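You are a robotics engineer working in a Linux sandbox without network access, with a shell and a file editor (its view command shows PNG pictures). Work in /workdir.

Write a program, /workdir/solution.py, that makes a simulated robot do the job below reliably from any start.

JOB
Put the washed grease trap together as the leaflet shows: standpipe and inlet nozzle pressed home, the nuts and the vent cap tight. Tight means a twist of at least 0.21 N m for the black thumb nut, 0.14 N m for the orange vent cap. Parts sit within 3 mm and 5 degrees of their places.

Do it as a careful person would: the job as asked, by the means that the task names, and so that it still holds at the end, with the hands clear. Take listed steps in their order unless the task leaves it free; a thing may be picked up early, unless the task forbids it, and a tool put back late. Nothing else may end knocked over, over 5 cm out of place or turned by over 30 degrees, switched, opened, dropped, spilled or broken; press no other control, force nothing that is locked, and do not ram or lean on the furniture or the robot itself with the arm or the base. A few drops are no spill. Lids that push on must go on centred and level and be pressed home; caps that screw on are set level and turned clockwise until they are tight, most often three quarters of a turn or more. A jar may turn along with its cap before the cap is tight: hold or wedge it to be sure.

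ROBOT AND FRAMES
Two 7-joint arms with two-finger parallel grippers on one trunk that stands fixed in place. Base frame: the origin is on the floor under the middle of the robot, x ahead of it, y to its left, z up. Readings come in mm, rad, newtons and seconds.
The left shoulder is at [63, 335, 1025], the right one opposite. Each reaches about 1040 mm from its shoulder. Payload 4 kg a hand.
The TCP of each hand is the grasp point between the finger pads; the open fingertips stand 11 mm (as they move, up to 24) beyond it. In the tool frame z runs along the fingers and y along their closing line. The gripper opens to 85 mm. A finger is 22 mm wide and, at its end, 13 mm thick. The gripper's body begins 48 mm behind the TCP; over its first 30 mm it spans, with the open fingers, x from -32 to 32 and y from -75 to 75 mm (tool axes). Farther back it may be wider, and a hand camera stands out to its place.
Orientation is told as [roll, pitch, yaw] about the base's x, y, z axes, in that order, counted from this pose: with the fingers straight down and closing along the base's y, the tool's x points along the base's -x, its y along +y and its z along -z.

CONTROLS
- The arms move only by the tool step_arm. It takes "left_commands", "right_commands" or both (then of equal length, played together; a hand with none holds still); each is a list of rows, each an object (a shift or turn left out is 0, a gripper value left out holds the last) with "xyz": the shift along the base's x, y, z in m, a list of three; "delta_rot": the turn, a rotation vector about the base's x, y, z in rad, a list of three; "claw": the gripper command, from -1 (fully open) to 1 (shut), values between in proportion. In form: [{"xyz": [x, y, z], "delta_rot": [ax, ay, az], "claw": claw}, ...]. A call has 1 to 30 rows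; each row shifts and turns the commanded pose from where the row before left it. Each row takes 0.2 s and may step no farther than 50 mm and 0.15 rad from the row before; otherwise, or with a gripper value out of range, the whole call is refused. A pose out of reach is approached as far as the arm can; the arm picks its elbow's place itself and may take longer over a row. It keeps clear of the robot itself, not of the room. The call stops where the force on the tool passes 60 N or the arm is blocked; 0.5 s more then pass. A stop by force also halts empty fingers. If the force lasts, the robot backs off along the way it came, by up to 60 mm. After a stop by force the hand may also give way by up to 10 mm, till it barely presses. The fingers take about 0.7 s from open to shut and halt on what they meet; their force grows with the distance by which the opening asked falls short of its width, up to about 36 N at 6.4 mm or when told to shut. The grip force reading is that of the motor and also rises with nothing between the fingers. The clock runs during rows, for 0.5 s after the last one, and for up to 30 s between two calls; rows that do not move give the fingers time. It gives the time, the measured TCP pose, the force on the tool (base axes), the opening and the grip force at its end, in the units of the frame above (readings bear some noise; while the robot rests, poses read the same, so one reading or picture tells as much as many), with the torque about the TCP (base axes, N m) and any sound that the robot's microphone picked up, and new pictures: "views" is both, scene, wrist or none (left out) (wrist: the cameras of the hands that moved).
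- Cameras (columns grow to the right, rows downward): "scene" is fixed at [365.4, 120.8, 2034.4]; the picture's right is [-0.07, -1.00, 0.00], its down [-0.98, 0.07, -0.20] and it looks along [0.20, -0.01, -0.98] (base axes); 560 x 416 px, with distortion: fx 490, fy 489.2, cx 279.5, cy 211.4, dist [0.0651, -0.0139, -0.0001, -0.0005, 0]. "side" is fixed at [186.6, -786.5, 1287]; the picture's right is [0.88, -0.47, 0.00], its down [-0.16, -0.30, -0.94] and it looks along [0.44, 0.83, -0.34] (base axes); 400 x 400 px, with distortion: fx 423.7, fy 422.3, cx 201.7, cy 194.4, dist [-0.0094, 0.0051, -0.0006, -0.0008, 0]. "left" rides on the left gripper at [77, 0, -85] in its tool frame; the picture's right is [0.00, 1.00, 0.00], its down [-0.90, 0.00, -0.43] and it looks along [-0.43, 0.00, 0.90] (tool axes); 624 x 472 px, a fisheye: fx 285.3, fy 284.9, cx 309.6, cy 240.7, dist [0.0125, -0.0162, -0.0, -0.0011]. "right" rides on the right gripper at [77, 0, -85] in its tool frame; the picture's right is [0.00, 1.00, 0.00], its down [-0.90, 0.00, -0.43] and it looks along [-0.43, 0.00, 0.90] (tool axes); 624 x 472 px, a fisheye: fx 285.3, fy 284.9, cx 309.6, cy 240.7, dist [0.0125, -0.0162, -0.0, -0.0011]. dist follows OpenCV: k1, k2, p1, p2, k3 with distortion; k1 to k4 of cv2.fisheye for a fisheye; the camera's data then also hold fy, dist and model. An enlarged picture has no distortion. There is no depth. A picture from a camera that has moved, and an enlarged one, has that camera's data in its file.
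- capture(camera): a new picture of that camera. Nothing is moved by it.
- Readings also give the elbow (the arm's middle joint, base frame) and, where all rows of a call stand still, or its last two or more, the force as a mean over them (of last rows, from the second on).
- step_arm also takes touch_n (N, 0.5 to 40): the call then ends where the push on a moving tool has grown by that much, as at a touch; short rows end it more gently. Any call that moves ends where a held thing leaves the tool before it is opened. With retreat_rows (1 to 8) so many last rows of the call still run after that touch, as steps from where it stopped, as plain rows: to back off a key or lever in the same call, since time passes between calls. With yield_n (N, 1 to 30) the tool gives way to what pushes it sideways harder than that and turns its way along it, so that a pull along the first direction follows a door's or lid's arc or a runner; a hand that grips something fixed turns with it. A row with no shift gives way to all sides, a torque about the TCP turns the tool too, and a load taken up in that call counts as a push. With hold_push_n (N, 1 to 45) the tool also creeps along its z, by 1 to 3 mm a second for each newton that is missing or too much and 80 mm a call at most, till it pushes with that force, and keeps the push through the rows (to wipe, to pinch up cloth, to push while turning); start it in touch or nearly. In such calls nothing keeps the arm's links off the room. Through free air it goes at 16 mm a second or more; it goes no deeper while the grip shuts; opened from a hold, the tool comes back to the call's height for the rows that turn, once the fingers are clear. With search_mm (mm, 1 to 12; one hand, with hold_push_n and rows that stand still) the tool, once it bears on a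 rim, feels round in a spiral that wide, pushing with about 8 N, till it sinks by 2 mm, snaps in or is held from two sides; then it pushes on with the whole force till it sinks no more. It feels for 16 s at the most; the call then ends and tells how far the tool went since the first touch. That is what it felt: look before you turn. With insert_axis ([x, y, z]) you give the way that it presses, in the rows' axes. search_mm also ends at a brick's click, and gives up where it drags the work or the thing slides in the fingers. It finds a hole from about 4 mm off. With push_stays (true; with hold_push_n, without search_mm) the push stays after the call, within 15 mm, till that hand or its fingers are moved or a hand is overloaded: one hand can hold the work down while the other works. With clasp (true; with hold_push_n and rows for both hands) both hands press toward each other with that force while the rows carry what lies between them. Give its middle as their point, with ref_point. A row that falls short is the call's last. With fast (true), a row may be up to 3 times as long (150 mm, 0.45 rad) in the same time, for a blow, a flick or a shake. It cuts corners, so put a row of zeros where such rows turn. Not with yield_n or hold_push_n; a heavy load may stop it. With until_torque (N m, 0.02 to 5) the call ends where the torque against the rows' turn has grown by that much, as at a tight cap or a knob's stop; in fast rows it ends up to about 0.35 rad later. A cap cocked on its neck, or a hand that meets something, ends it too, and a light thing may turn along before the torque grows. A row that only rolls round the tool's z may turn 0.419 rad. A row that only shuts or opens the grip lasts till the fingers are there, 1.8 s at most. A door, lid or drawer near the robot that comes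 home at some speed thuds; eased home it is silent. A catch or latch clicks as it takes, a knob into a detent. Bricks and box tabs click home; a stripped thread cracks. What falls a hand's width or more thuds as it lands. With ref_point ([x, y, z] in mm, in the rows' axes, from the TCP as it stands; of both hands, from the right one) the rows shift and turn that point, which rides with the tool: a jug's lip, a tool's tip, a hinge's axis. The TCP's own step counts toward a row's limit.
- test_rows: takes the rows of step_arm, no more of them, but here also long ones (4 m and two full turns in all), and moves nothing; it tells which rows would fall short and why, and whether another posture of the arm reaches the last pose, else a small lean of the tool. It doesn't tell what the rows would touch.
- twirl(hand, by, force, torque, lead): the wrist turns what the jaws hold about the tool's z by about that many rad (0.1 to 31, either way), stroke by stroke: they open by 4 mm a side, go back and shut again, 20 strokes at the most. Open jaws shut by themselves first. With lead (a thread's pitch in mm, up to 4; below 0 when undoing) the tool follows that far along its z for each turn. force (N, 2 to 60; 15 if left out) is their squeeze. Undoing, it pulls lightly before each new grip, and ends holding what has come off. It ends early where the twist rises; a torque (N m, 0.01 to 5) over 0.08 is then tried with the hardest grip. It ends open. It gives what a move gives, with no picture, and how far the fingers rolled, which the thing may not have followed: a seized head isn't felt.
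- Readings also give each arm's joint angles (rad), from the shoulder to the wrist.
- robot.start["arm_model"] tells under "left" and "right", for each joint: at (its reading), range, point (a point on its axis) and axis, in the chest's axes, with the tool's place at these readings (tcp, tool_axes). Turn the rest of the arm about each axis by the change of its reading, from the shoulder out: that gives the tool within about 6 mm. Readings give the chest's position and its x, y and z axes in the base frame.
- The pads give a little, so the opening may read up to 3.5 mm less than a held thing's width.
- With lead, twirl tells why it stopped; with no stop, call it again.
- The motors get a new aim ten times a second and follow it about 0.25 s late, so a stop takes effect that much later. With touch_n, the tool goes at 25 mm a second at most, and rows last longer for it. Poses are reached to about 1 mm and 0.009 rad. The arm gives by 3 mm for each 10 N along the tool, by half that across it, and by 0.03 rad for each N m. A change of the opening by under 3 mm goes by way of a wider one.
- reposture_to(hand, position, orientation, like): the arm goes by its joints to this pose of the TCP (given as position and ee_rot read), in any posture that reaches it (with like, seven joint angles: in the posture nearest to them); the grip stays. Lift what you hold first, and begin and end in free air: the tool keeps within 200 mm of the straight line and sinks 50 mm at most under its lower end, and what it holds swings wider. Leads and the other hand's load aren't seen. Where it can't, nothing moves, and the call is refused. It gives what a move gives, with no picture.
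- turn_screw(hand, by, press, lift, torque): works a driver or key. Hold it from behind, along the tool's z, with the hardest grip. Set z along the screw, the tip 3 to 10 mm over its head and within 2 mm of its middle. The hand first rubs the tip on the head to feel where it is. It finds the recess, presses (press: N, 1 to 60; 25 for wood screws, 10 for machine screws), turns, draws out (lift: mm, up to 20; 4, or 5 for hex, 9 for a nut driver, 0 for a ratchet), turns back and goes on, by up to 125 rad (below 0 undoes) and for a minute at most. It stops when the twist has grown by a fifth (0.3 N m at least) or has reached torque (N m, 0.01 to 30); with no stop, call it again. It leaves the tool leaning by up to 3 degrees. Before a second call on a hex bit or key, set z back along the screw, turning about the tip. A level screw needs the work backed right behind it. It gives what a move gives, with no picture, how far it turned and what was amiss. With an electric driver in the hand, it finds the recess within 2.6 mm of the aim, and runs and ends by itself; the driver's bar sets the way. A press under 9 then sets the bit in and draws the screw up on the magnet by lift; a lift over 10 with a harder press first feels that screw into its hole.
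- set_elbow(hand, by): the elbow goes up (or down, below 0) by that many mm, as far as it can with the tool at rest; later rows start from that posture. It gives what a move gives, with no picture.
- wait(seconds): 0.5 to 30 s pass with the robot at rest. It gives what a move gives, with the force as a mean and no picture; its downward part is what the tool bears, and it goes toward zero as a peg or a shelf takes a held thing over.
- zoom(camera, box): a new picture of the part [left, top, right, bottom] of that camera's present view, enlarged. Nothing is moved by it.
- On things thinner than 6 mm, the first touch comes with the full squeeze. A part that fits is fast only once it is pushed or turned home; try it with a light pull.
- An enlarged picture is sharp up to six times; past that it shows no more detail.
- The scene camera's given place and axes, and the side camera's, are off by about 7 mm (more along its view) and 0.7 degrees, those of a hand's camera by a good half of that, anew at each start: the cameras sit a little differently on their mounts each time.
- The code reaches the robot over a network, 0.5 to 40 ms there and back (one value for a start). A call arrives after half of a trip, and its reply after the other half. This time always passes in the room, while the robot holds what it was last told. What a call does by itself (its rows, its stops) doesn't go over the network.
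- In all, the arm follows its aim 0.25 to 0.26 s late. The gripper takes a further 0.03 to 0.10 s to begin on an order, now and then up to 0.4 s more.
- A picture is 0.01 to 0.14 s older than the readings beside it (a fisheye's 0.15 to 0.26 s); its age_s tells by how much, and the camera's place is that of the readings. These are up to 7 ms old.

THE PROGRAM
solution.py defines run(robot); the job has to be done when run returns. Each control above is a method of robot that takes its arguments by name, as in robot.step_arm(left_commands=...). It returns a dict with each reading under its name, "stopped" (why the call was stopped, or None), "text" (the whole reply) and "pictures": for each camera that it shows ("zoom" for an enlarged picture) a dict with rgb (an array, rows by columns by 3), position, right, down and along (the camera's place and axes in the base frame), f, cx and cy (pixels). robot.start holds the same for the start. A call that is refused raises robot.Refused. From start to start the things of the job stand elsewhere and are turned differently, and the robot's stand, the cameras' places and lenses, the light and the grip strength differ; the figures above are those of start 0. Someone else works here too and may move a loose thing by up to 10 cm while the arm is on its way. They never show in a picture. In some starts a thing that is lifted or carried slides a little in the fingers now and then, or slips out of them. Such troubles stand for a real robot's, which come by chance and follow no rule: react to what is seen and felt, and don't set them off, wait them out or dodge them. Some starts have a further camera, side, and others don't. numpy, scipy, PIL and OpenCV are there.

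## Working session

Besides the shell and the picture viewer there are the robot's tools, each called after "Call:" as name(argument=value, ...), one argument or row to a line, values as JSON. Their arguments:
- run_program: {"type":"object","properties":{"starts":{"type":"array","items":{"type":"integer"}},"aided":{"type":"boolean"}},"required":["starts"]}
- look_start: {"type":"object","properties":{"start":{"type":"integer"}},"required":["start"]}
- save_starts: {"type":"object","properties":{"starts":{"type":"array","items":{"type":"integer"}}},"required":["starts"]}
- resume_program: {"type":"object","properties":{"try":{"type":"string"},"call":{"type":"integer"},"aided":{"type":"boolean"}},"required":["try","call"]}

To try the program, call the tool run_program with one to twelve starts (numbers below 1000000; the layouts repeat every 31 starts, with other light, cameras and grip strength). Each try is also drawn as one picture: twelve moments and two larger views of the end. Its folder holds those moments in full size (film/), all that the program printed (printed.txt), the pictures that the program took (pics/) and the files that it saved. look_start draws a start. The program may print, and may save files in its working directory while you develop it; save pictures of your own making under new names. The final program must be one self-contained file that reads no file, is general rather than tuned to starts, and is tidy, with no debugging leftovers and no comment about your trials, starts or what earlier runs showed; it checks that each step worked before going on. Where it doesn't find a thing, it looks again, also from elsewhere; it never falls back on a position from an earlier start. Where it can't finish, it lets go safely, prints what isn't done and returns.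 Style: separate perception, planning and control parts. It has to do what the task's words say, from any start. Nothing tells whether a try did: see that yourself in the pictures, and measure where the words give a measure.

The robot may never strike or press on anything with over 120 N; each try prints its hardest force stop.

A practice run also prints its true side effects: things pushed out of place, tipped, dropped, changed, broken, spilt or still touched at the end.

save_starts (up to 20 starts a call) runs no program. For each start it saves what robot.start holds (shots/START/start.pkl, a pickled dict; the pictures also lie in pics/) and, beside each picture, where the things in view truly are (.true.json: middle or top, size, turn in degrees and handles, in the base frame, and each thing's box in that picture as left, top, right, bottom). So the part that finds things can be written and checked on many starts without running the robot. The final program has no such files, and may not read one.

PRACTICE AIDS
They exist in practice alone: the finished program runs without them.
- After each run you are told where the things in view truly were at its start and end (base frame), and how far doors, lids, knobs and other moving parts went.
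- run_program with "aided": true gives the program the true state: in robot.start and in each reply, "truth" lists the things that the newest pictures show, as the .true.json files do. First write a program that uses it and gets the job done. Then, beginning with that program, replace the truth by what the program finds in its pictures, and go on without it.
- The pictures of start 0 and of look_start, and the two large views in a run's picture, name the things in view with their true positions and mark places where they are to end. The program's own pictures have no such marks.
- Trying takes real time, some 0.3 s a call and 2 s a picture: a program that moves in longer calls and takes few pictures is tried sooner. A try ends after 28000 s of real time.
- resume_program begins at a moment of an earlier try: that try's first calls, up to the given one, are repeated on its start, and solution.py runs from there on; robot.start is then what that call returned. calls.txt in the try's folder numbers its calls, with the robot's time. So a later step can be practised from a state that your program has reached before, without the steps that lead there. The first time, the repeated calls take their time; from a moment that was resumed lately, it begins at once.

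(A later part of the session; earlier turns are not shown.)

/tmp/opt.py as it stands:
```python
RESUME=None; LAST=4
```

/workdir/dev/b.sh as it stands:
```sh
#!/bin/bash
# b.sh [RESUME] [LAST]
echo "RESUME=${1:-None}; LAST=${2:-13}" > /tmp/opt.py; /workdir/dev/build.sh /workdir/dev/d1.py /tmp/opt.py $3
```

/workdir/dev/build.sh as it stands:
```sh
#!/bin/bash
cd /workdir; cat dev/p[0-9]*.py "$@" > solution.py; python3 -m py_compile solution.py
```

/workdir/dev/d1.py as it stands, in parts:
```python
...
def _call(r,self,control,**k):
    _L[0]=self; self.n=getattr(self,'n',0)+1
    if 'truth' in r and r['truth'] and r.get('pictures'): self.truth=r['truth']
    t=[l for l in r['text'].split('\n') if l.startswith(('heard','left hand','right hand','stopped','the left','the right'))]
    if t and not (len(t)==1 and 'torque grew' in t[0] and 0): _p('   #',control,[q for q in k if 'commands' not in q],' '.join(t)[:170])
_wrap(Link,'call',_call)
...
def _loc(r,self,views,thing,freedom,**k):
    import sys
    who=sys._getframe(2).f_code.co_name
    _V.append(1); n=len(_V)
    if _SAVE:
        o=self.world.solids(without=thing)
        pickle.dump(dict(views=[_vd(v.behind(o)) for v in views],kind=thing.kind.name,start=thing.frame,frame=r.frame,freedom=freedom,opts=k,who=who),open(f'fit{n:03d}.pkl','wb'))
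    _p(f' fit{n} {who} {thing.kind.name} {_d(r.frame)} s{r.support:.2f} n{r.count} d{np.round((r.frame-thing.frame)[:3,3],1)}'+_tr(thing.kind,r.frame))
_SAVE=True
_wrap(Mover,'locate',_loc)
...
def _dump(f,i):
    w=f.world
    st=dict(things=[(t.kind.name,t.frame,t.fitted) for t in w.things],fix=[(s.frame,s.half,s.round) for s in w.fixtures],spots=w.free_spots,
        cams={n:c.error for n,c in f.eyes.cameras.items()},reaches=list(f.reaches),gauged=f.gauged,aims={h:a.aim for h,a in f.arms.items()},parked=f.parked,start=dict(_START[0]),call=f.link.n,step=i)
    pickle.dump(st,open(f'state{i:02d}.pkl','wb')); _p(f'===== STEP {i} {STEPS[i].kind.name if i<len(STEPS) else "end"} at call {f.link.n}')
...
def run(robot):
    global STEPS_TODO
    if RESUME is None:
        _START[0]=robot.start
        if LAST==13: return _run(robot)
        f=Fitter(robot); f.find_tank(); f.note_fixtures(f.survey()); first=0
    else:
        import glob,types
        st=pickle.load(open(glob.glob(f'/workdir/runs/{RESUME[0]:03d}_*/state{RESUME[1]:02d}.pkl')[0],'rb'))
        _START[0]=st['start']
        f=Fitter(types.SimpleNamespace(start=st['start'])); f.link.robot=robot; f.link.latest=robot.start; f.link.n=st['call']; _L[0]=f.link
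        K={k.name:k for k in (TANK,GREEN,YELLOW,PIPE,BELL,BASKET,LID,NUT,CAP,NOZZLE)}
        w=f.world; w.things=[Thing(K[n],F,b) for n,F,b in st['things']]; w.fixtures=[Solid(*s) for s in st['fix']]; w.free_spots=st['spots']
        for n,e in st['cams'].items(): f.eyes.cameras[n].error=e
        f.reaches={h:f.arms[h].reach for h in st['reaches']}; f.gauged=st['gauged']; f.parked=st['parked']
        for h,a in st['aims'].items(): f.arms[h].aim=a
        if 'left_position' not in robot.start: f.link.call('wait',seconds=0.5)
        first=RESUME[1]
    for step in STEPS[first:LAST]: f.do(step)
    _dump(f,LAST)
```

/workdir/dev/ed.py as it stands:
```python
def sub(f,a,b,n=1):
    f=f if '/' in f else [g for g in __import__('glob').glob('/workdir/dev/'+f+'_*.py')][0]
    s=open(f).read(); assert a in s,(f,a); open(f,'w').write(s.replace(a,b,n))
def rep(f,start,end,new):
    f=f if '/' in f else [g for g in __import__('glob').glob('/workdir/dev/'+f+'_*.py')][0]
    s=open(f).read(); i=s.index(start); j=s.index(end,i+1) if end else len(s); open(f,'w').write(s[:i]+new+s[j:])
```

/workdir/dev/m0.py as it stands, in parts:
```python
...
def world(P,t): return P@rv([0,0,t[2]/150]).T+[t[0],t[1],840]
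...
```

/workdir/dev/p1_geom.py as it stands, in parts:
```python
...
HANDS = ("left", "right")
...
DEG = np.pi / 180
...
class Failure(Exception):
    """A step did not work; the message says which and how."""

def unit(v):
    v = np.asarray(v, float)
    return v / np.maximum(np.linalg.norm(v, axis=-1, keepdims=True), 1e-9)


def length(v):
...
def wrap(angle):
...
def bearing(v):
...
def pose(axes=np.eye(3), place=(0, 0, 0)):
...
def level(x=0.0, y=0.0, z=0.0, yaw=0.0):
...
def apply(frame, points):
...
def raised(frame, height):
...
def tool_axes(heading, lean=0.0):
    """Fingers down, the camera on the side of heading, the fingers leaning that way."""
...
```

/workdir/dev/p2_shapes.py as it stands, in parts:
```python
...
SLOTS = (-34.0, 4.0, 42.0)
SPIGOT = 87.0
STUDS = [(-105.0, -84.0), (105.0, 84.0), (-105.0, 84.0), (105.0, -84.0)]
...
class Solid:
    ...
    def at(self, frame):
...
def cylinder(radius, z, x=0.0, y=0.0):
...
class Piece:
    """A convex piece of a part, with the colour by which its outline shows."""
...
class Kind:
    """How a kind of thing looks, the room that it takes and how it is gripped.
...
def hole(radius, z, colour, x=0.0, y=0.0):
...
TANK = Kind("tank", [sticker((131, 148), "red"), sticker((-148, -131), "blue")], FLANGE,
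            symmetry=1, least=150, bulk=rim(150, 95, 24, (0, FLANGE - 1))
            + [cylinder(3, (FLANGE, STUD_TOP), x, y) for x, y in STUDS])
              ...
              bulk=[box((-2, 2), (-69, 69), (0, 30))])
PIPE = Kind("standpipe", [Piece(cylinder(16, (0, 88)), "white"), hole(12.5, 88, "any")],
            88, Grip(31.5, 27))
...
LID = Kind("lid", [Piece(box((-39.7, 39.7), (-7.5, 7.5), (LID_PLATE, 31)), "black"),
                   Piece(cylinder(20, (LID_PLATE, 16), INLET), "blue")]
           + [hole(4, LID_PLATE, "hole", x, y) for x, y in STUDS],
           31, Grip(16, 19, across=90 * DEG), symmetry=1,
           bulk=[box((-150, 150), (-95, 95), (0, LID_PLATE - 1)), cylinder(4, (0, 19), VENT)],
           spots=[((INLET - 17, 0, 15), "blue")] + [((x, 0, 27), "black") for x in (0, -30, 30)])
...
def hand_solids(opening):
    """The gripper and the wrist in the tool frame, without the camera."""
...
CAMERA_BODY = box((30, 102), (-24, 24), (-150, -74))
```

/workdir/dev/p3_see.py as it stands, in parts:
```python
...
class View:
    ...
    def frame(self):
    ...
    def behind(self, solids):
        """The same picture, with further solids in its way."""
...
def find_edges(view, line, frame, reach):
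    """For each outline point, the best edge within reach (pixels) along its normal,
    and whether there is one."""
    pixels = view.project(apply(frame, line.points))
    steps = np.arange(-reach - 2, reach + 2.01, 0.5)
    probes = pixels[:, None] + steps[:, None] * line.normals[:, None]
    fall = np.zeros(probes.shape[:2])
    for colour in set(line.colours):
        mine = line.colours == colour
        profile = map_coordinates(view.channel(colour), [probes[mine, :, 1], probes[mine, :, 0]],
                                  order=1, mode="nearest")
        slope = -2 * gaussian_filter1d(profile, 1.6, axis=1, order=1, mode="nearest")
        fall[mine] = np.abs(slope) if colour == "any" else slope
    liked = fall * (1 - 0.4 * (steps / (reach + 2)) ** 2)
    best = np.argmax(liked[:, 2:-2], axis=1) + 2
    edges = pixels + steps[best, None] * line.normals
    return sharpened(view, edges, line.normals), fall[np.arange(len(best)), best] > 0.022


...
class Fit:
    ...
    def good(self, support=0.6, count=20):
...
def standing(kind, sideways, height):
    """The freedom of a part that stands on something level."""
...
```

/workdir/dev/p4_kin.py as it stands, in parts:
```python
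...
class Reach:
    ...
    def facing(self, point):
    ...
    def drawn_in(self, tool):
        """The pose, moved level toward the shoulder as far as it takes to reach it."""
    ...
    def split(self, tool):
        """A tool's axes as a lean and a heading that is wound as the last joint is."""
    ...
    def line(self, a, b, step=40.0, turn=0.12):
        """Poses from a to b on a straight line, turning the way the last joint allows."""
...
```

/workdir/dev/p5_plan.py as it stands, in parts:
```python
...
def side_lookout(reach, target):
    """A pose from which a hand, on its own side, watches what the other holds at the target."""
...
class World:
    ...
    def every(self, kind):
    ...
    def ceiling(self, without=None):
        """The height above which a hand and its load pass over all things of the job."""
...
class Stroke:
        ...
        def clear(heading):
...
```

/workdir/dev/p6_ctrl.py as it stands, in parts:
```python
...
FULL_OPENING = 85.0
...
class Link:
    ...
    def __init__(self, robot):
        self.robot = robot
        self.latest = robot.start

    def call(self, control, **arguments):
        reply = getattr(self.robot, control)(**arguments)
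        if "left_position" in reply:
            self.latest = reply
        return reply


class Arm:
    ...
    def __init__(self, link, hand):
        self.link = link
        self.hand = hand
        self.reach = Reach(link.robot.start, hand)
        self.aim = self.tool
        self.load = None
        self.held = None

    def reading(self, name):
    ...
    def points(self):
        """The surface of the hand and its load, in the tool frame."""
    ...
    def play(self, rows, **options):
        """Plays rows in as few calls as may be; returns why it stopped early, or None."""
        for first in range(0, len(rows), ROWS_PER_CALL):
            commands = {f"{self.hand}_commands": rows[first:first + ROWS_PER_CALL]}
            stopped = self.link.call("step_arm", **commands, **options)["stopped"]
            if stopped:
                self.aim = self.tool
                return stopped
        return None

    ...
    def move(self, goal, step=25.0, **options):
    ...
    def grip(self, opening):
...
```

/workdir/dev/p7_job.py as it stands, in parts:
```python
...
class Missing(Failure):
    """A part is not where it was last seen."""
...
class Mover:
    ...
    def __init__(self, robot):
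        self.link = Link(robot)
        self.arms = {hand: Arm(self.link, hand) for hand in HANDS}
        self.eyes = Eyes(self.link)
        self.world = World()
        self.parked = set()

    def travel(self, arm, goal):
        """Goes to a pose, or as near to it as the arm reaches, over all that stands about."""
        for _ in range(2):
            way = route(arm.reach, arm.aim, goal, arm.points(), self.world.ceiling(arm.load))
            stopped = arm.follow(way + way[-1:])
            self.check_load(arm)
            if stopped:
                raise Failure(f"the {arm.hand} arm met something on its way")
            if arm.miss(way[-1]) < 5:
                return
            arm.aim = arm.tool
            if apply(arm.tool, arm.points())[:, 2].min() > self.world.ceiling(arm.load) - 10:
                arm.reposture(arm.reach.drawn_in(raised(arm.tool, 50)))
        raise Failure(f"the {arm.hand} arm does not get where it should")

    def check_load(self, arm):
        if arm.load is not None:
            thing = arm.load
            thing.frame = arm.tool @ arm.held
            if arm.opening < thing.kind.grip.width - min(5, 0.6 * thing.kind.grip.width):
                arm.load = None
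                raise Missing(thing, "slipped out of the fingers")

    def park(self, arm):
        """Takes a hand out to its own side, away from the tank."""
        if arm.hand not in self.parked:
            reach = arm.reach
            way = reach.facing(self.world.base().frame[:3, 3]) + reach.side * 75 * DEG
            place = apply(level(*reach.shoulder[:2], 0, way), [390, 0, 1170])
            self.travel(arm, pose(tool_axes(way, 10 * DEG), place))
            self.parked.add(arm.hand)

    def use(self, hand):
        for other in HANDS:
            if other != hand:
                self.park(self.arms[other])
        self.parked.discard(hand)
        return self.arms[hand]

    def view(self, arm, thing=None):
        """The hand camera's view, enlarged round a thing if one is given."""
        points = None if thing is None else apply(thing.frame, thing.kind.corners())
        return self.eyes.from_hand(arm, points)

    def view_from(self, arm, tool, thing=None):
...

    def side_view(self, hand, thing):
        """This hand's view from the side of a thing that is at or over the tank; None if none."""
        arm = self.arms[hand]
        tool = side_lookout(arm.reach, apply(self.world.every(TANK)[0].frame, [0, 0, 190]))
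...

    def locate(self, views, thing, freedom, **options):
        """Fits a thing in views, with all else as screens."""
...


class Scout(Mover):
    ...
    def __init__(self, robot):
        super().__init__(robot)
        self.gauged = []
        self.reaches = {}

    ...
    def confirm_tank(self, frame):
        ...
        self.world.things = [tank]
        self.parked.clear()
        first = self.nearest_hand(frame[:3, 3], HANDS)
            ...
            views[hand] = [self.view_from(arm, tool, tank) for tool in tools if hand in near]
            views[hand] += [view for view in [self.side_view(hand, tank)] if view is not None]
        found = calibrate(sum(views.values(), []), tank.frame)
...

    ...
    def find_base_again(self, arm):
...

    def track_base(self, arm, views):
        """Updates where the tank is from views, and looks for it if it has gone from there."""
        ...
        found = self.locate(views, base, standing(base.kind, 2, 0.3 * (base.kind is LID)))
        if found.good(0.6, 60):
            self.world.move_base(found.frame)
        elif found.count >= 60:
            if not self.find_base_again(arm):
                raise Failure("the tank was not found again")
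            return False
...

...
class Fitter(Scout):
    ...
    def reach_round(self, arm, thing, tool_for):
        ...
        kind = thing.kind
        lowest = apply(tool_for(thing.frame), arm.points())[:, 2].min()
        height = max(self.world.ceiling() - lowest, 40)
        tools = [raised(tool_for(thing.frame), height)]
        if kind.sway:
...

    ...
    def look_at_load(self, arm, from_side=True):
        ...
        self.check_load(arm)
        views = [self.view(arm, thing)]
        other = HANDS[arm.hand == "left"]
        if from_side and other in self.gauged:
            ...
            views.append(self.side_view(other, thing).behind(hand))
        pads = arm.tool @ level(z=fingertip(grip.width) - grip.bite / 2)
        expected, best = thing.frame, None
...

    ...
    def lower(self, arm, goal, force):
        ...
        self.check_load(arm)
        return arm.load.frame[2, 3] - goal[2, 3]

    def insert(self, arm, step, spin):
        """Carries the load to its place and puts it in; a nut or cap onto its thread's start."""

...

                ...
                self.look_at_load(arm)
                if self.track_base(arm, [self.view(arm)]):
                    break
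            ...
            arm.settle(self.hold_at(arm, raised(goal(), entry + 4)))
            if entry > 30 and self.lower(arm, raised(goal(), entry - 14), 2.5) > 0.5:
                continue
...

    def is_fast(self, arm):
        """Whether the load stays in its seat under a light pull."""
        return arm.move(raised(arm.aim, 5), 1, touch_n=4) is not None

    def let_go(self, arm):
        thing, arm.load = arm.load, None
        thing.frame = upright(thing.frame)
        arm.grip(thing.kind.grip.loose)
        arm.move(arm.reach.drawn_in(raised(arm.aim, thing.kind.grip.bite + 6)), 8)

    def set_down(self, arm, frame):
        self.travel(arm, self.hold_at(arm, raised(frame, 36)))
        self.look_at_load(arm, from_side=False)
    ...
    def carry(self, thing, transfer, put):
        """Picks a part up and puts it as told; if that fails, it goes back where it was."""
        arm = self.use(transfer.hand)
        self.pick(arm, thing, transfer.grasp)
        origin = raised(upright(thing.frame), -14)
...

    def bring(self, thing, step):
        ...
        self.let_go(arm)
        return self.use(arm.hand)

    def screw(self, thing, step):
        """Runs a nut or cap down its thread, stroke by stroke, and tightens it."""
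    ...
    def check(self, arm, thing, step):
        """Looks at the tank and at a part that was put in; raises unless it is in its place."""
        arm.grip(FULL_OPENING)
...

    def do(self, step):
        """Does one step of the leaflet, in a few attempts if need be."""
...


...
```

View /workdir/v/f.png

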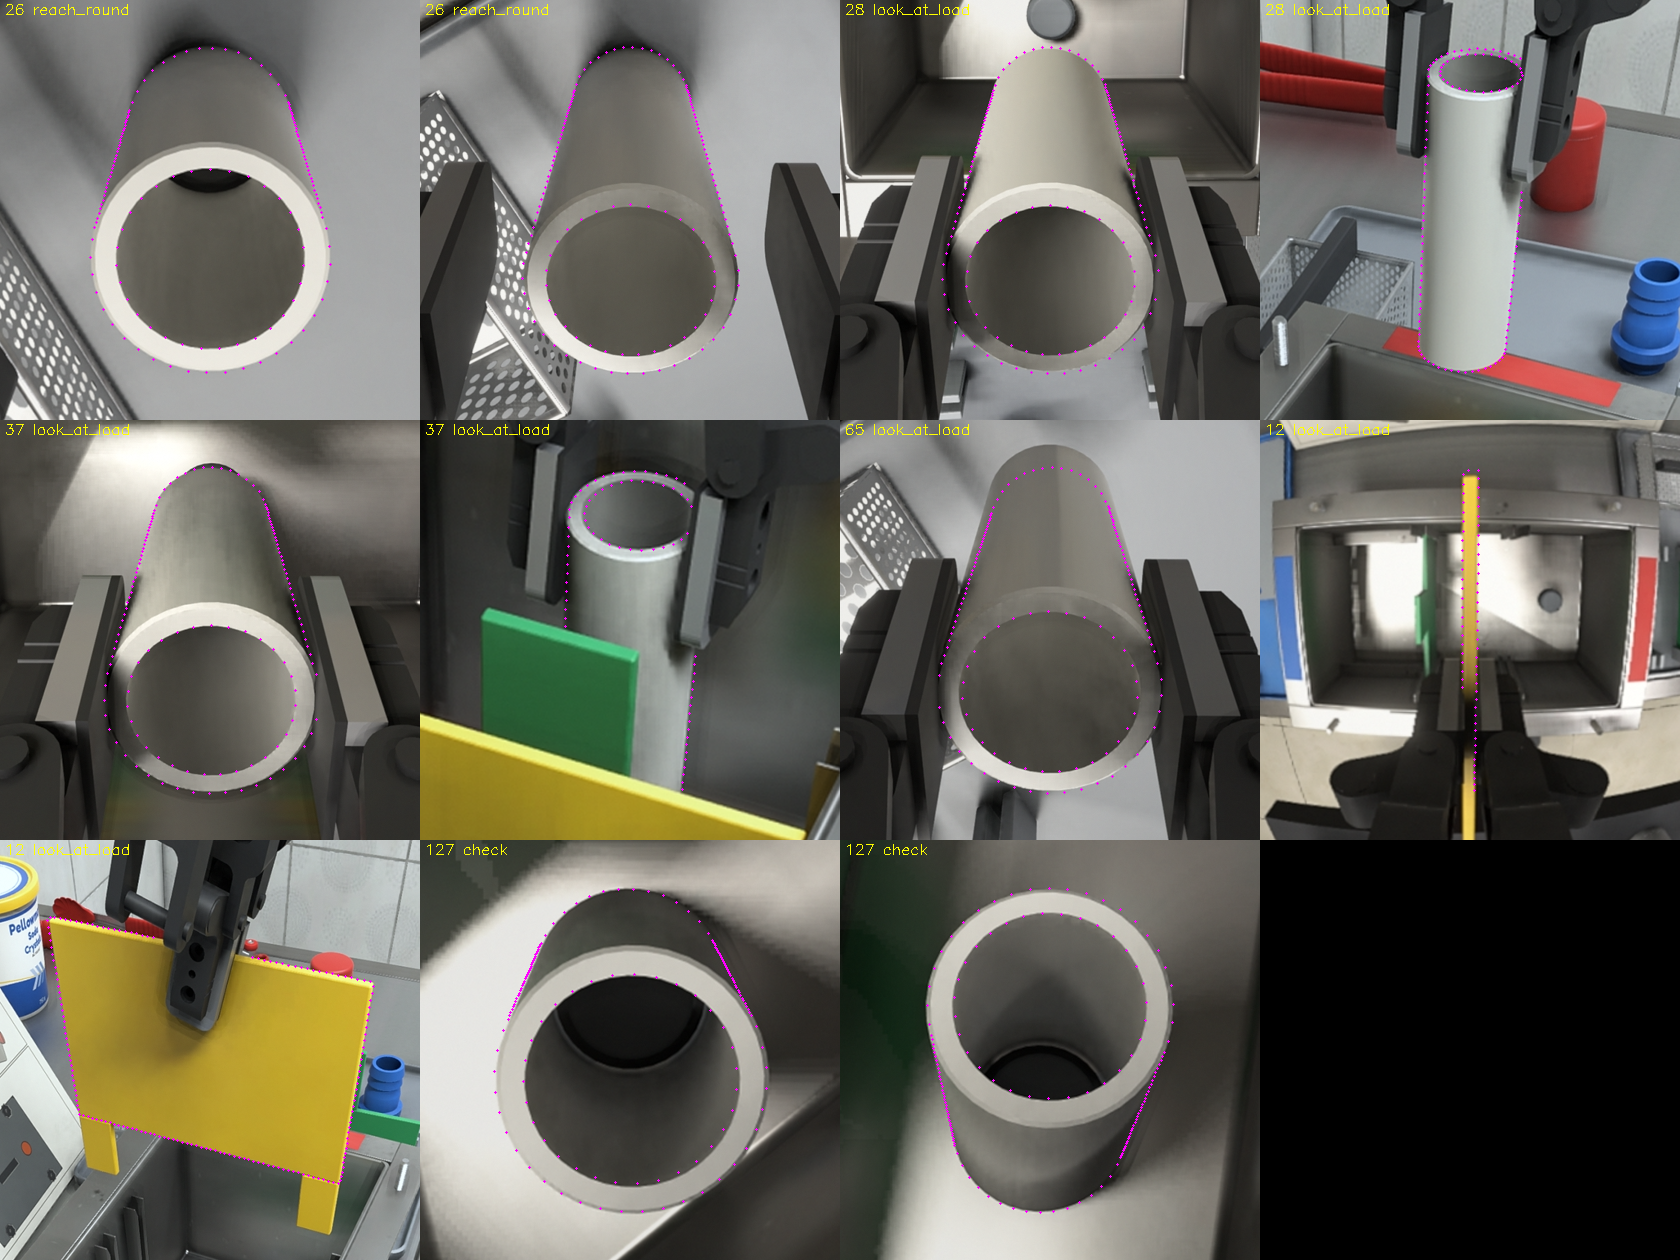

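```bash
cd /workdir/dev; python3 - <<'EOF'
from ed import *
sub('p2','SPIGOT = 87.0','SPIGOT = 88.0')
sub('p2','''PIPE = Kind("standpipe", [Piece(cylinder(16, (0, 88)), "white"), hole(12.5, 88, "any")],''','''PIPE = Kind("standpipe", [Piece(cylinder(15.9, (0, 87.5)), "white"), hole(12.5, 88, "any")],''')
sub('p3','''        fall[mine] = np.abs(slope) if colour == "any" else slope
''','''        fall[mine] = np.maximum(slope, -slope * {"any": 1.0, "white": 0.7}.get(colour, 0.0))
''')
rep('p6','''            stopped = self.link.call("step_arm"''','''                self.aim = self.tool
                return stopped''','''            stopped = self.link.call("step_arm", **commands, **options)["stopped"]
            if stopped:
''')
sub('p6','''        self.latest = robot.start

''','''        self.latest = robot.start
        self.heard = ""

''')
sub('p6','''            self.latest = reply
''','''            self.latest = reply
        self.heard += "".join(line for line in reply["text"].splitlines()
                              if line.startswith("heard"))
''')
rep('p7','''    def park(self''','''    def view(self''','''    def park(self, arm):
        """Takes a hand out to its own side, away from the tank."""
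        if self.posts.get(arm.hand) != "parked":
            reach = arm.reach
            way = reach.facing(self.world.base().frame[:3, 3]) + reach.side * 75 * DEG
            place = apply(level(*reach.shoulder[:2], 0, way), [390, 0, 1170])
            self.travel(arm, pose(tool_axes(way, 10 * DEG), place))
            self.posts[arm.hand] = "parked"

    def use(self, hand, place=None):
        """The arm of a hand, with the other out of its way; that may go on watching the tank
        if the work is at a place on the hand's own side."""
        arm, other = self.arms[hand], self.arms[other_hand(hand)]
        own_side = place is not None and arm.reach.side * wrap(
            bearing(place) - bearing(self.world.base().frame[:3, 3])) > 0
        if not (own_side and self.posts.get(other.hand) == "watching"):
            self.park(other)
        self.posts[hand] = "working"
        return arm

''')
sub('p7',"self.parked = set()","self.posts = {}\n        self.gauged = []")
sub('p7',"        self.gauged = []\n        self.reaches = {}","        self.reaches = {}")
sub('p7',"self.parked.clear()","self.posts.clear()")
rep('p7','''    def side_view(self''','''    def locate(self''','''    def side_view(self, arm, thing):
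        """An arm's view from the side of a thing at or over the tank, in a list; may be empty."""
        if self.posts.get(arm.hand) != "watching":
            tool = side_lookout(arm.reach, apply(self.world.every(TANK)[0].frame, [0, 0, 190]))
            if tool is None:
                return []
            arm.grip(FULL_OPENING)
            self.travel(arm, tool)
            self.posts[arm.hand] = "watching"
        return [self.view(arm, thing)]

    def watch(self, arm, thing):
        """The other hand's views of a thing that this arm works on."""
        other = self.arms[other_hand(arm.hand)]
        hand = [solid.at(arm.tool) for solid in hand_solids(arm.opening) + [CAMERA_BODY]]
        views = self.side_view(other, thing) if other.hand in self.gauged else []
        return [view.behind(hand) for view in views]

''')
sub('p7',"views[hand] += [view for view in [self.side_view(hand, tank)] if view is not None]","views[hand] += self.side_view(arm, tank)")
rep('p7','''        views = [self.view(arm, thing)]
        other = HANDS''','''        pads = arm.tool''','''        views = [self.view(arm, thing)] + (self.watch(arm, thing) if from_side else [])
''')
sub('p1','''def unit(v):''','''def other_hand(hand):
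    return HANDS[1 - HANDS.index(hand)]


def unit(v):''')
sub('p7','''if self.track_base(arm, [self.view(arm)]):''','''if self.track_base(arm):''')
rep('p7','''    def track_base(self''','''        if found.good(0.6, 60):''','''    def track_base(self, arm):
        """Updates where the tank is, and looks for it if it has gone; tells if it had stayed."""
        base = self.world.base()
        views = [self.view(arm)] + self.watch(arm, base)
        found = self.locate(views, base, standing(base.kind, 2, 0.3 * (base.kind is LID)))
''')
sub('p7','''            if not self.find_base_again(arm):
                raise Failure("the tank was not found again")''','''            if not self.find_base_again(self.use(arm.hand)):
                raise Failure("the tank was not found again")''')
rep('p7','''    def is_fast(self''','''    def let_go''','''    def is_fast(self, arm):
        """Whether the load has snapped in, or else stays in its seat under a light pull."""
        if "snap" in self.link.heard:
            return True
        arm.aim = arm.tool
        arm.move(raised(arm.aim, 1.8), 1)
        arm.play([{}] * 3)
        fast = arm.reading("ft_force")[2] < -2.5
        arm.move(raised(arm.aim, -3.5), 1)
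        return fast

''')
sub('p7','''            if entry > 30 and''','''            self.link.heard = ""
            if entry > 30 and''')
sub('p7','''        arm = self.use(transfer.hand)
''','''        arm = self.use(transfer.hand, thing.frame[:3, 3])
''')
sub('p7','''        return self.use(arm.hand)

    def screw''','''        return arm

    def screw''')
rep('p7','''        """Looks at the tank and at a part that was put in''','''    def do(self''','''        """Looks at a part that was put in; raises unless it is in its place."""

        def off():
            return length((thing.frame - self.world.base().frame @ step.place)[:3, 3])

        views = [self.view(arm, thing)]
        self.travel(arm, arm.reach.drawn_in(raised(arm.aim, max(40, self.headroom(arm, arm.aim)))))
        views += [self.view(arm, thing)] + ([] if step.thread else self.watch(arm, thing))
        found = self.locate(views, thing, standing(thing.kind, 3, 3))
        if not found.good(0.4):
            raise Missing(thing, "is not seen in its place")
        thing.frame = found.frame
        if off() > 2.5 and thing.kind is not LID:
            self.track_base(arm)
        if off() > 3:
            raise Failure(f"the {thing.kind.name} is {off():.0f} mm from its place")

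''')
sub('p7','''    def check_load(self''','''    def headroom(self, arm, tool):
        """How far a tool pose must rise for the hand and its load to pass over all things."""
        return self.world.ceiling(arm.load) - apply(tool, arm.points())[:, 2].min()

    def check_load(self''')
sub('p7','''            if apply(arm.tool, arm.points())[:, 2].min() > self.world.ceiling(arm.load) - 10:''','''            if self.headroom(arm, arm.tool) < 10:''')
sub('p7','''        lowest = apply(tool_for(thing.frame), arm.points())[:, 2].min()
        height = max(self.world.ceiling() - lowest, 40)
''','''        height = max(self.headroom(arm, tool_for(thing.frame)), 40)
''')
sub('/workdir/dev/d1.py',"parked=f.parked","posts=f.posts")
sub('/workdir/dev/d1.py',"f.parked=st['parked']","f.posts=st.get('posts',{})")
sub('/workdir/dev/d1.py',"    _V.append(1); n=len(_V)\n","    _V.append(1); n=len(_V)\n    if who=='look_at_load' and views is _PV[0][0]:\n        if r.support<_PV[0][1]+0.05: return\n    _PV[0]=(views,r.support)\n")
sub('/workdir/dev/d1.py',"_SAVE=True","_SAVE=True; _PV=[(None,0)]")
sub('/workdir/dev/d1.py',"' '.join(t)[:170])","' '.join(t).replace('the force on the tool changed by as much as was asked','touch').split('; the commanded')[0][:170])")
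EOF
./b.sh; cat > lg.sh <<'EOF'
#!/bin/bash
# lg.sh run [fromstep] [tostep]
f=$(ls -d /workdir/runs/$(printf %03d $1)_*)/log.txt
awk -v a=${2:--1} -v b=${3:-99} 'BEGIN{s=-1} /===== STEP/{s=$5} s>=a&&s<=b' $f | sed 's/ t0\.0//g; s/  */ /g; s/\[ /[/g; s/step_arm //; s/reach_round/rr/; s/look_at_load/load/' | cut -c1-170
EOF
chmod +x lg.sh
```

```text
(no output)
```

Call:
run_program(
  starts=[1,3],
  aided=true,
)

```text
start 1: the program crashed; ended at 1708 s after 1016 calls; force stops 0; side effects: none; picture: runs/021_start1/film.png
truly, at the start (base frame, mm): steel grease trap tank middle [599.0, 16.0, 912.0], turned -93.0 degrees; green baffle middle [582.0, -193.0, 901.0], turned -90.0 degrees; yellow baffle middle [582.0, -283.0, 901.0], turned -90.0 degrees; green baffle middle [582.0, -238.0, 901.0], turned -90.0 degrees; red siphon bell middle [654.0, -513.0, 866.0], turned 173.0 degrees; steel strainer basket middle [732.0, -250.0, 875.0], turned 0.0 degrees; grey trap lid middle [710.0, 365.0, 859.0], turned -90.0 degrees; white standpipe middle [741.0, -361.0, 888.0], turned -61.0 degrees; black thumb nut middle [511.0, 297.0, 852.0], turned 102.0 degrees; black thumb nut middle [540.0, 354.0, 852.0], turned -108.0 degrees; black thumb nut middle [566.0, 476.0, 852.0], turned 24.0 degrees; black thumb nut middle [615.0, 605.0, 848.0], turned 87.0 degrees; blue inlet nozzle middle [558.0, -338.0, 871.0], turned 77.0 degrees; orange vent cap middle [550.0, 587.0, 849.0], turned -168.0 degrees
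truly, at the end (base frame, mm): steel grease trap tank middle [598.0, -9.0, 912.0], turned -93.0 degrees; green baffle middle [600.0, 24.0, 904.0], turned -93.0 degrees; yellow baffle middle [599.0, -13.0, 905.0], turned -93.0 degrees; green baffle middle [596.0, -52.0, 904.0], turned -93.0 degrees; red siphon bell middle [593.0, -96.0, 916.0], turned -81.0 degrees; steel strainer basket middle [604.0, 72.0, 926.0], turned -93.0 degrees; grey trap lid middle [598.0, -10.0, 980.0], turned -93.0 degrees; white standpipe middle [593.0, -97.0, 891.0], turned 56.0 degrees; black thumb nut middle [520.0, 100.0, 978.0], turned 57.0 degrees; black thumb nut middle [676.0, -119.0, 978.0], turned -149.0 degrees; black thumb nut middle [688.0, 91.0, 978.0], turned -81.0 degrees; black thumb nut middle [508.0, -109.0, 978.0], turned -17.0 degrees; blue inlet nozzle middle [558.0, -338.0, 871.0], turned 76.0 degrees; orange vent cap middle [594.0, -98.0, 982.0], turned 129.0 degrees; grey draining tray middle [642.0, -295.0, 857.0], turned -90.0 degrees; grease trap leaflet middle [883.0, -10.0, 973.0], turned -90.0 degrees
the yellow baffle is 4 mm from its place; trying again
the vent cap is 7 mm from its place; trying again
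the vent cap slipped out of the fingers; looking again
Traceback (most recent call last):
  File "solution.py", line 1717, in do
    arm = self.bring(thing, step)
  File "solution.py", line 1644, in bring
    arm = self.carry(thing, transfer, lambda arm: self.insert(arm, step, transfer.spin))
  File "solution.py", line 1623, in carry
    put(arm)
    ~~~^^^^^
  File "solution.py", line 1644, in <lambda>
    arm = self.carry(thing, transfer, lambda arm: self.insert(arm, step, transfer.spin))
                                                  ~~~~~~~~~~~^^^^^^^^^^^^^^^^^^^^^^^^^^
  File "solution.py", line 1576, in insert
    self.travel(arm, self.hold_at(arm, raised(goal(), height)))
    ~~~~~~~~~~~^^^^^^^^^^^^^^^^^^^^^^^^^^^^^^^^^^^^^^^^^^^^^^^^
  File "solution.py", line 1281, in travel
    self.check_load(arm)
    ~~~~~~~~~~~~~~~^^^^^
  File "solution.py", line 1301, in check_load
    raise Missing(thing, "slipped out of the fingers")
<run_path>.Missing: the vent cap slipped out of the fingers

During handling of the above exception, another exception occurred:

Traceback (most recent call last):
  File "solution.py", line 1817, in run
    if LAST==13: return _run(robot)
                        ~~~~^^^^^^^
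  File "solution.py", line 1739, in run
    fitter.do(step)
    ~~~~~~~~~^^^^^^
  File "solution.py", line 1809, in _do2
    _dump(self,[s is step for s in STEPS].index(True)); return _do(self,step)
                                                               ~~~^^^^^^^^^^^
  File "solution.py", line 1727, in do
    self.find_again(missing.thing)
    ~~~~~~~~~~~~~~~^^^^^^^^^^^^^^^
  File "solution.py", line 1476, in find_again
    arm = self.use(self.nearest_hand(place))
  File "solution.py", line 1319, in use
    self.park(other)
    ~~~~~~~~~^^^^^^^
  File "solution.py", line 1309, in park
    self.travel(arm, pose(tool_axes(way, 10 * DEG), place))
    ~~~~~~~~~~~^^^^^^^^^^^^^^^^^^^^^^^^^^^^^^^^^^^^^^^^^^^^
  File "solution.py", line 1283, in travel
    raise Failure(f"the {arm.hand} arm met something on its way")
<run_path>.Failure: the left arm met something on its way

start 3: the program crashed; ended at 670 s after 447 calls; force stops 0; side effects: none; picture: runs/021_start3/film.png
truly, at the start (base frame, mm): steel grease trap tank middle [615.0, 71.0, 912.0], turned -92.0 degrees; green baffle middle [582.0, -143.0, 901.0], turned -90.0 degrees; yellow baffle middle [582.0, -233.0, 901.0], turned -90.0 degrees; green baffle middle [582.0, -188.0, 901.0], turned -90.0 degrees; red siphon bell middle [563.0, -318.0, 870.0], turned 66.0 degrees; steel strainer basket middle [732.0, -200.0, 875.0], turned 0.0 degrees; grey trap lid middle [710.0, 415.0, 859.0], turned -90.0 degrees; white standpipe middle [722.0, -330.0, 888.0], turned 11.0 degrees; black thumb nut middle [584.0, 299.0, 852.0], turned 170.0 degrees; black thumb nut middle [475.0, 580.0, 848.0], turned -5.0 degrees; black thumb nut middle [464.0, 351.0, 848.0], turned -112.0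 degrees; black thumb nut middle [524.0, 638.0, 848.0], turned -111.0 degrees; blue inlet nozzle middle [586.0, -458.0, 867.0], turned 90.0 degrees; orange vent cap middle [530.0, 316.0, 853.0], turned -147.0 degrees
truly, at the end (base frame, mm): steel grease trap tank middle [615.0, 71.0, 912.0], turned -92.0 degrees; green baffle middle [617.0, 106.0, 904.0], turned -93.0 degrees; yellow baffle middle [616.0, 67.0, 904.0], turned -92.0 degrees; green baffle middle [582.0, -188.0, 901.0], turned -90.0 degrees; red siphon bell middle [563.0, -318.0, 870.0], turned 66.0 degrees; steel strainer basket middle [732.0, -200.0, 875.0], turned 0.0 degrees; grey trap lid middle [710.0, 415.0, 859.0], turned -90.0 degrees; white standpipe middle [722.0, -330.0, 888.0], turned 11.0 degrees; black thumb nut middle [584.0, 299.0, 852.0], turned 170.0 degrees; black thumb nut middle [475.0, 580.0, 848.0], turned -5.0 degrees; black thumb nut middle [464.0, 351.0, 848.0], turned -112.0 degrees; black thumb nut middle [524.0, 638.0, 848.0], turned -111.0 degrees; blue inlet nozzle middle [586.0, -458.0, 867.0], turned 90.0 degrees; orange vent cap middle [530.0, 316.0, 853.0], turned -147.0 degrees; grease trap leaflet middle [883.0, 40.0, 973.0], turned -90.0 degrees; grey draining tray middle [642.0, -245.0, 857.0], turned -90.0 degrees
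the yellow baffle is 4 mm from its place; trying again
the yellow baffle is 5 mm from its place; trying again
the yellow baffle is 6 mm from its place; trying again
the yellow baffle is 5 mm from its place; trying again
Traceback (most recent call last):
  File "solution.py", line 1817, in run
    if LAST==13: return _run(robot)
                        ~~~~^^^^^^^
  File "solution.py", line 1739, in run
    fitter.do(step)
    ~~~~~~~~~^^^^^^
  File "solution.py", line 1809, in _do2
    _dump(self,[s is step for s in STEPS].index(True)); return _do(self,step)
                                                               ~~~^^^^^^^^^^^
  File "solution.py", line 1720, in do
    self.check(arm, thing, step)
    ~~~~~~~~~~^^^^^^^^^^^^^^^^^^
  File "solution.py", line 1710, in check
    raise Failure(f"the {thing.kind.name} is {off():.0f} mm from its place")
<run_path>.Failure: the yellow baffle is 5 mm from its place
```

```bash
cd /workdir; cat > dev/lg.sh <<'EOF'
#!/bin/bash
# lg.sh run_start [fromstep] [tostep]
f=$(ls -d /workdir/runs/$1*)/log.txt
awk -v a=${2:--1} -v b=${3:-99} 'BEGIN{s=-1} /===== STEP/{s=$5} s>=a&&s<=b' $f | sed 's/ t0\.0//g; s/  */ /g; s/\[ /[/g; s/step_arm //; s/reach_round/rr/; s/look_at_load/load/; s/stopped in row/row/; s/ (\(left\|right\) hand)//' | cut -c1-170
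EOF
ls -l --time-style=full-iso runs/021_start*/log.txt runs/021_start*/state00.pkl; dev/lg.sh 021_start1 4 8
```

```text
-rw-r--r-- 1 agent agent   25021 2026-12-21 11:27:33.514785177 +0000 runs/021_start1/log.txt
-rw-r--r-- 1 agent agent 2959041 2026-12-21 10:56:09.305314569 +0000 runs/021_start1/state00.pkl
-rw-r--r-- 1 agent agent   11380 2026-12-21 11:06:29.885314569 +0000 runs/021_start3/log.txt
-rw-r--r-- 1 agent agent 2959046 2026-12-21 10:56:21.933314569 +0000 runs/021_start3/state00.pkl
525/708 c345 ===== STEP 4 siphon bell at call 345
525/710 c345 PLAN siphon bell (654.6,-512.9,839.9) y0.0 -> (594.2,-71.6,890.0) y-93.4 right head -15 lean 10 cant 0 end 87 m35
534/718 c349 fit40 rr siphon bell (654.0,-513.3,838.3) y0.0 s1.00 n95 d[-0.6 -0.3 -1.6] | err [-0. -0.3 -1.7] t0
540/723 c353 fit41 rr siphon bell (654.0,-513.5,839.4) y0.0 s0.99 n190 d[0. -0.3 1.2] | err [-0. -0.5 -0.6] t0
540/723 c353 fit42 rr siphon bell (653.6,-513.7,839.2) y0.0 s0.99 n95 d[-0.3 -0.2 -0.2] | err [-0.4 -0.7 -0.8] t0
543/727 c356 picked w 43.7 f 32.9
551/737 c361 fit43 load siphon bell (594.4,-71.9,1002.1) y101.5 t1.5 s0.82 n170 d[0.4 -0.6 0.7] | err [0.6 0.8 0.1] t0
553/742 c365 fit44 track_base tank (599.6,16.1,840.0) y-93.4 s0.99 n141 d[0.1 -0.1 0. ] | err [0.6 0.1 -0. ] y-0.4 t0
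557/749 c370 fit45 load siphon bell (594.4,-71.7,941.5) y101.4 t0.1 s0.84 n164 d[0.2 0.2 -0.1] | err [0.5 0.3 0.5] t1
560/755 c372 lower gap -3.2 xy [1. 0.3] F [-0.4, 0.0, -0.8]
563/759 c373 # ['touch_n'] row 13: touch
563/759 c373 lower gap 0.4 xy [1. 0.2] F [-1.0, 0.4, 1.1]
570/768 c382 fit46 check siphon bell (595.6,-72.5,889.6) y101.5 s0.91 n246 d[0.3 -0.9 -0.8] | err [0.6 -0.5 -0.4] t0
570/768 c382 ===== STEP 5 strainer basket at call 382
570/769 c382 PLAN strainer basket (732.5,-249.7,843.4) y-0.4 -> (604.7,100.1,895.0) y-93.4 right head 90 lean 20 cant 0 end -3 m28
576/773 c386 fit47 rr strainer basket (732.4,-250.1,843.9) y-0.0 s1.00 n124 d[-0. -0.4 0.5] | err [0.4 -0.1 0.4] y-0.0 t0
580/776 c390 fit48 rr strainer basket (732.3,-250.0,844.7) y0.0 s1.00 n211 d[-0.1 0.1 0.8] | err [0.3 -0. 1.2] y0.0 t0
580/776 c390 fit49 rr strainer basket (732.3,-250.1,844.8) y0.0 s0.99 n86 d[-0.1 -0. 0.1] | err [0.3 -0.1 1.3] y0.0 t0
583/778 c393 picked w 10.1 f 34.1
591/792 c398 fit50 load strainer basket (605.3,100.5,996.1) y-93.3 t1.0 s0.77 n185 d[1.8 -0.2 -5.2] | err [0.8 -0.3 -4.4] y-0.3 t0
595/800 c402 fit58 track_base tank (599.8,16.1,840.0) y-93.4 s0.87 n276 d[0.2 0. 0. ] | err [0.8 0.1 -0. ] y-0.4 t0
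598/808 c407 fit59 load strainer basket (604.4,101.1,974.5) y-93.2 t0.8 s0.74 n174 d[0.9 -0.1 2.6] | err [1. 0.1 -2. ] y-0.2 t1
603/818 c410 # ['touch_n'] row 8: touch
603/818 c410 lower gap 7.0 xy [-0.9 -0.1] F [0.8, -0.4, -0.5]
606/825 c415 fit67 load strainer basket (605.8,99.7,998.1) y-93.6 t0.7 s0.80 n191 d[1.1 -0.4 -3.7] | err [2.5 -0.3 -5.5] y0.4 t2
609/830 c419 fit68 track_base tank (599.8,16.1,840.0) y-93.4 s0.86 n292 d[-0. -0. 0.] | err [0.8 0.1 -0. ] y-0.4 t0
612/837 c424 fit69 load strainer basket (603.8,100.3,976.0) y-93.7 t0.4 s0.75 n173 d[-1.1 0.1 2.7] | err [1. -0.8 -2.5] y0.3 t2
618/845 c428 lower gap -2.9 xy [0.3 0.3] F [-0.4, 0.7, -0.5]
624/852 c429 lower gap -1.2 xy [1.4 0.4] F [-0.1, 1.0, 0.1]
630/862 c438 fit77 check strainer basket (605.5,100.0,894.1) y-93.6 s0.64 n340 d[-0.7 -0.5 0.3] | err [0.5 0. -0.4] y0.4 t0
630/862 c438 ===== STEP 6 lid at call 438
630/863 c438 PLAN lid (711.2,365.6,843.3) y-90.0 -> (599.8,16.1,965.2) y-93.4 left head -90 lean 10 cant 0 end -93 m30
642/874 c443 fit78 rr lid (710.3,364.9,843.1) y-89.9 s0.81 n185 d[-0.9 -0.6 -0.2] | err [0.3 -0.1 -0.4] y0.1 t0
646/879 c447 fit79 rr lid (710.2,365.0,843.1) y-89.9 s0.86 n293 d[-0. 0. 0.] | err [0.2 -0. -0.4] y0.1 t0
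646/879 c447 fit80 rr lid (710.1,365.1,843.3) y-89.9 s0.95 n108 d[-0.1 0.2 0.2] | err [0.1 0.1 -0.2] y0.1 t0
650/885 c451 picked w 16.0 f 33.1
664/906 c458 fit81 load lid (600.2,16.3,1001.2) y-93.3 t0.1 s0.80 n238 d[0.6 0.3 0. ] | err [0.2 0.3 -0.3] y-0.3 t0
667/911 c462 fit82 track_base tank (599.1,15.9,840.0) y-93.3 s1.00 n93 d[-0.7 -0.1 0. ] | err [0.1 -0.1 -0. ] y-0.3 t0
670/918 c467 fit83 load lid (599.4,15.5,991.3) y-93.3 t0.1 s0.82 n243 d[0.1 -0.1 -0.2] | err [0.4 0.5 -0.2] y-0.3 t0
674/922 c469 # ['touch_n'] row 12: touch
674/922 c469 lower gap -1.1 xy [0.7 -0.9] F [0.0, 0.1, -1.9]
681/929 c478 fit84 check lid (599.7,15.2,964.3) y-93.3 s0.89 n429 d[-0.1 0.1 0.1] | err [0.7 0.2 -1.2] y-0.3 t0
681/929 c478 ===== STEP 7 thumb nut at call 478
681/930 c478 PLAN thumb nut (512.2,297.4,844.4) y0.0 -> (522.0,124.9,969.8) y-93.3 left head 0 lean 10 cant 0 end -18 m25
689/935 c482 fit85 rr thumb nut (511.4,297.0,843.9) y0.0 s0.76 n62 d[-0.7 -0.4 -0.6] | err [0.4 -0. 0.4] t0
694/939 c486 fit86 rr thumb nut (511.4,297.0,844.6) y0.0 s0.85 n124 d[0. 0.1 0.7] | err [0.4 0. 1.1] t0
694/939 c486 fit87 rr thumb nut (511.4,297.0,844.6) y0.0 s0.94 n62 d[-0. -0. -0.] | err [0.4 0. 1.1] t0
698/942 c490 picked w 29.2 f 33.5
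703/951 c495 fit88 load thumb nut (522.3,125.8,1013.7) y-18.4 t0.9 s0.82 n80 d[1. 0. 1.3] | err [0.4 -0.2 2.2] t0
705/958 c499 fit89 track_base lid (599.9,15.2,964.2) y-93.3 s0.92 n356 d[0.2 -0. -0.1] | err [0.9 0.2 -1.3] y-0.3 t0
709/964 c504 fit90 load thumb nut (520.8,126.4,991.3) y-18.4 t0.3 s0.83 n82 d[-0.1 0.2 0.2] | err [0.8 0.4 1.8] t1
714/971 c509 # ['touch_n'] row 4: touch
714/971 c509 lower gap 8.5 xy [-0.3 0.5] F [-0.2, 2.2, -0.2]
731/1002 c510 # ['hold_push_n', 'search_mm', 'insert_axis'] the left tool went since the first touch: [-0.6, -0.1, -0.3]
732/1003 c511 # ['touch_n'] row 2: touch
732/1003 c511 lower gap 2.0 xy [-0.6 0.7] F [-0.7, -0.9, -0.4]
734/1005 c513 STROKE left lean 0 85..-135
745/1011 c518 fit91 rr thumb nut (521.4,125.5,976.4) y-19.5 s0.89 n62 d[-0.2 -0.1 -1.3] | err [0.4 -0.5 0.9] t0
749/1014 c522 fit92 rr thumb nut (521.0,125.7,975.8) y-19.5 s0.90 n124 d[-0.4 0.2 -0.6] | err [-0. -0.3 0.3] t0
749/1014 c522 fit93 rr thumb nut (520.5,125.9,975.3) y-19.5 s0.95 n62 d[-0.5 0.3 -0.5] | err [-0.5 -0.1 -0.2] t0
835/1102 c562 # ['until_torque', 'fast'] row 10: the torque grew by the amount asked
845/1117 c566 # ['until_torque'] row 12: the torque grew by the amount asked
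849/1122 c570 # ['until_torque'] row 2: the torque grew by the amount asked
854/1130 c577 fit94 check thumb nut (521.5,125.9,970.6) y0.0 s0.78 n124 d[0.5 0.2 0.9] | err [0.5 -0.1 1.1] t0
854/1130 c577 ===== STEP 8 thumb nut at call 577
854/1131 c577 PLAN thumb nut (541.2,354.5,844.1) y0.0 -> (677.6,-94.6,969.7) y-93.3 right head 45 lean 30 cant 0 end 27 m33
869/1143 c583 fit95 rr thumb nut (540.5,354.1,843.9) y0.0 s1.00 n51 d[-0.7 -0.4 -0.2] | err [0.5 0.1 0.4] t0
874/1149 c587 fit96 rr thumb nut (540.4,354.0,844.2) y0.0 s0.91 n113 d[-0.1 -0.1 0.3] | err [0.4 -0. 0.7] t0
874/1149 c587 fit97 rr thumb nut (540.2,353.8,843.8) y0.0 s0.94 n62 d[-0.1 -0.1 -0.4] | err [0.2 -0.2 0.3] t0
878/1154 c591 picked w 29.9 f 33.9
892/1175 c598 fit98 load thumb nut (678.2,-94.9,1013.5) y-18.4 t1.1 s0.74 n78 d[0.4 0.3 -0.3] | err [0. 0.1 0. ] t0
896/1182 c602 fit106 track_base lid (599.7,14.8,964.3) y-92.9 s0.87 n319 d[-0.2 -0.3 0.1] | err [0.7 -0.2 -0.2] y0.1 t0
900/1188 c607 fit107 load thumb nut (677.0,-96.0,991.2) y-18.3 t3.5 s0.79 n66 d[-0.7 -0.7 -1. ] | err [-0.5 0.2 -1.3] t1
906/1199 c612 # ['touch_n'] row 6: touch
906/1199 c612 lower gap 5.5 xy [-1.3 0.1] F [-1.6, -0.7, -0.2]
924/1231 c613 # ['hold_push_n', 'search_mm', 'insert_axis'] the right tool went since the first touch: [-1.0, -0.3, -0.6]
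925/1233 c614 lower gap -1.2 xy [-1.3 0.2] F [3.9, -6.1, 7.3]
928/1236 c616 STROKE right lean 5 101..-59
941/1248 c623 fit115 rr thumb nut (676.3,-94.1,975.2) y-18.2 s0.89 n62 d[-0.6 0.1 0.5] | err [0.3 -0.1 -0.3] t0
945/1252 c627 fit116 rr thumb nut (676.4,-94.1,975.5) y-18.2 s0.88 n124 d[0.1 0. 0.3] | err [0.4 -0.1 -0. ] t0
945/1252 c627 fit117 rr thumb nut (676.3,-94.2,975.3) y-18.2 s0.90 n62 d[-0. -0.1 -0.2] | err [0.3 -0.2 -0.2] t0
1101/1475 c684 # ['until_torque'] row 10: the torque grew by the amount asked
1110/1488 c688 # ['until_torque'] row 18: the torque grew by the amount asked
1114/1493 c692 # ['until_torque'] row 3: the torque grew by the amount asked
1120/1497 c699 fit118 check thumb nut (676.7,-94.1,969.5) y0.0 s0.85 n124 d[0.3 0. -0.2] | err [0.7 -0.1 0. ] t0
```

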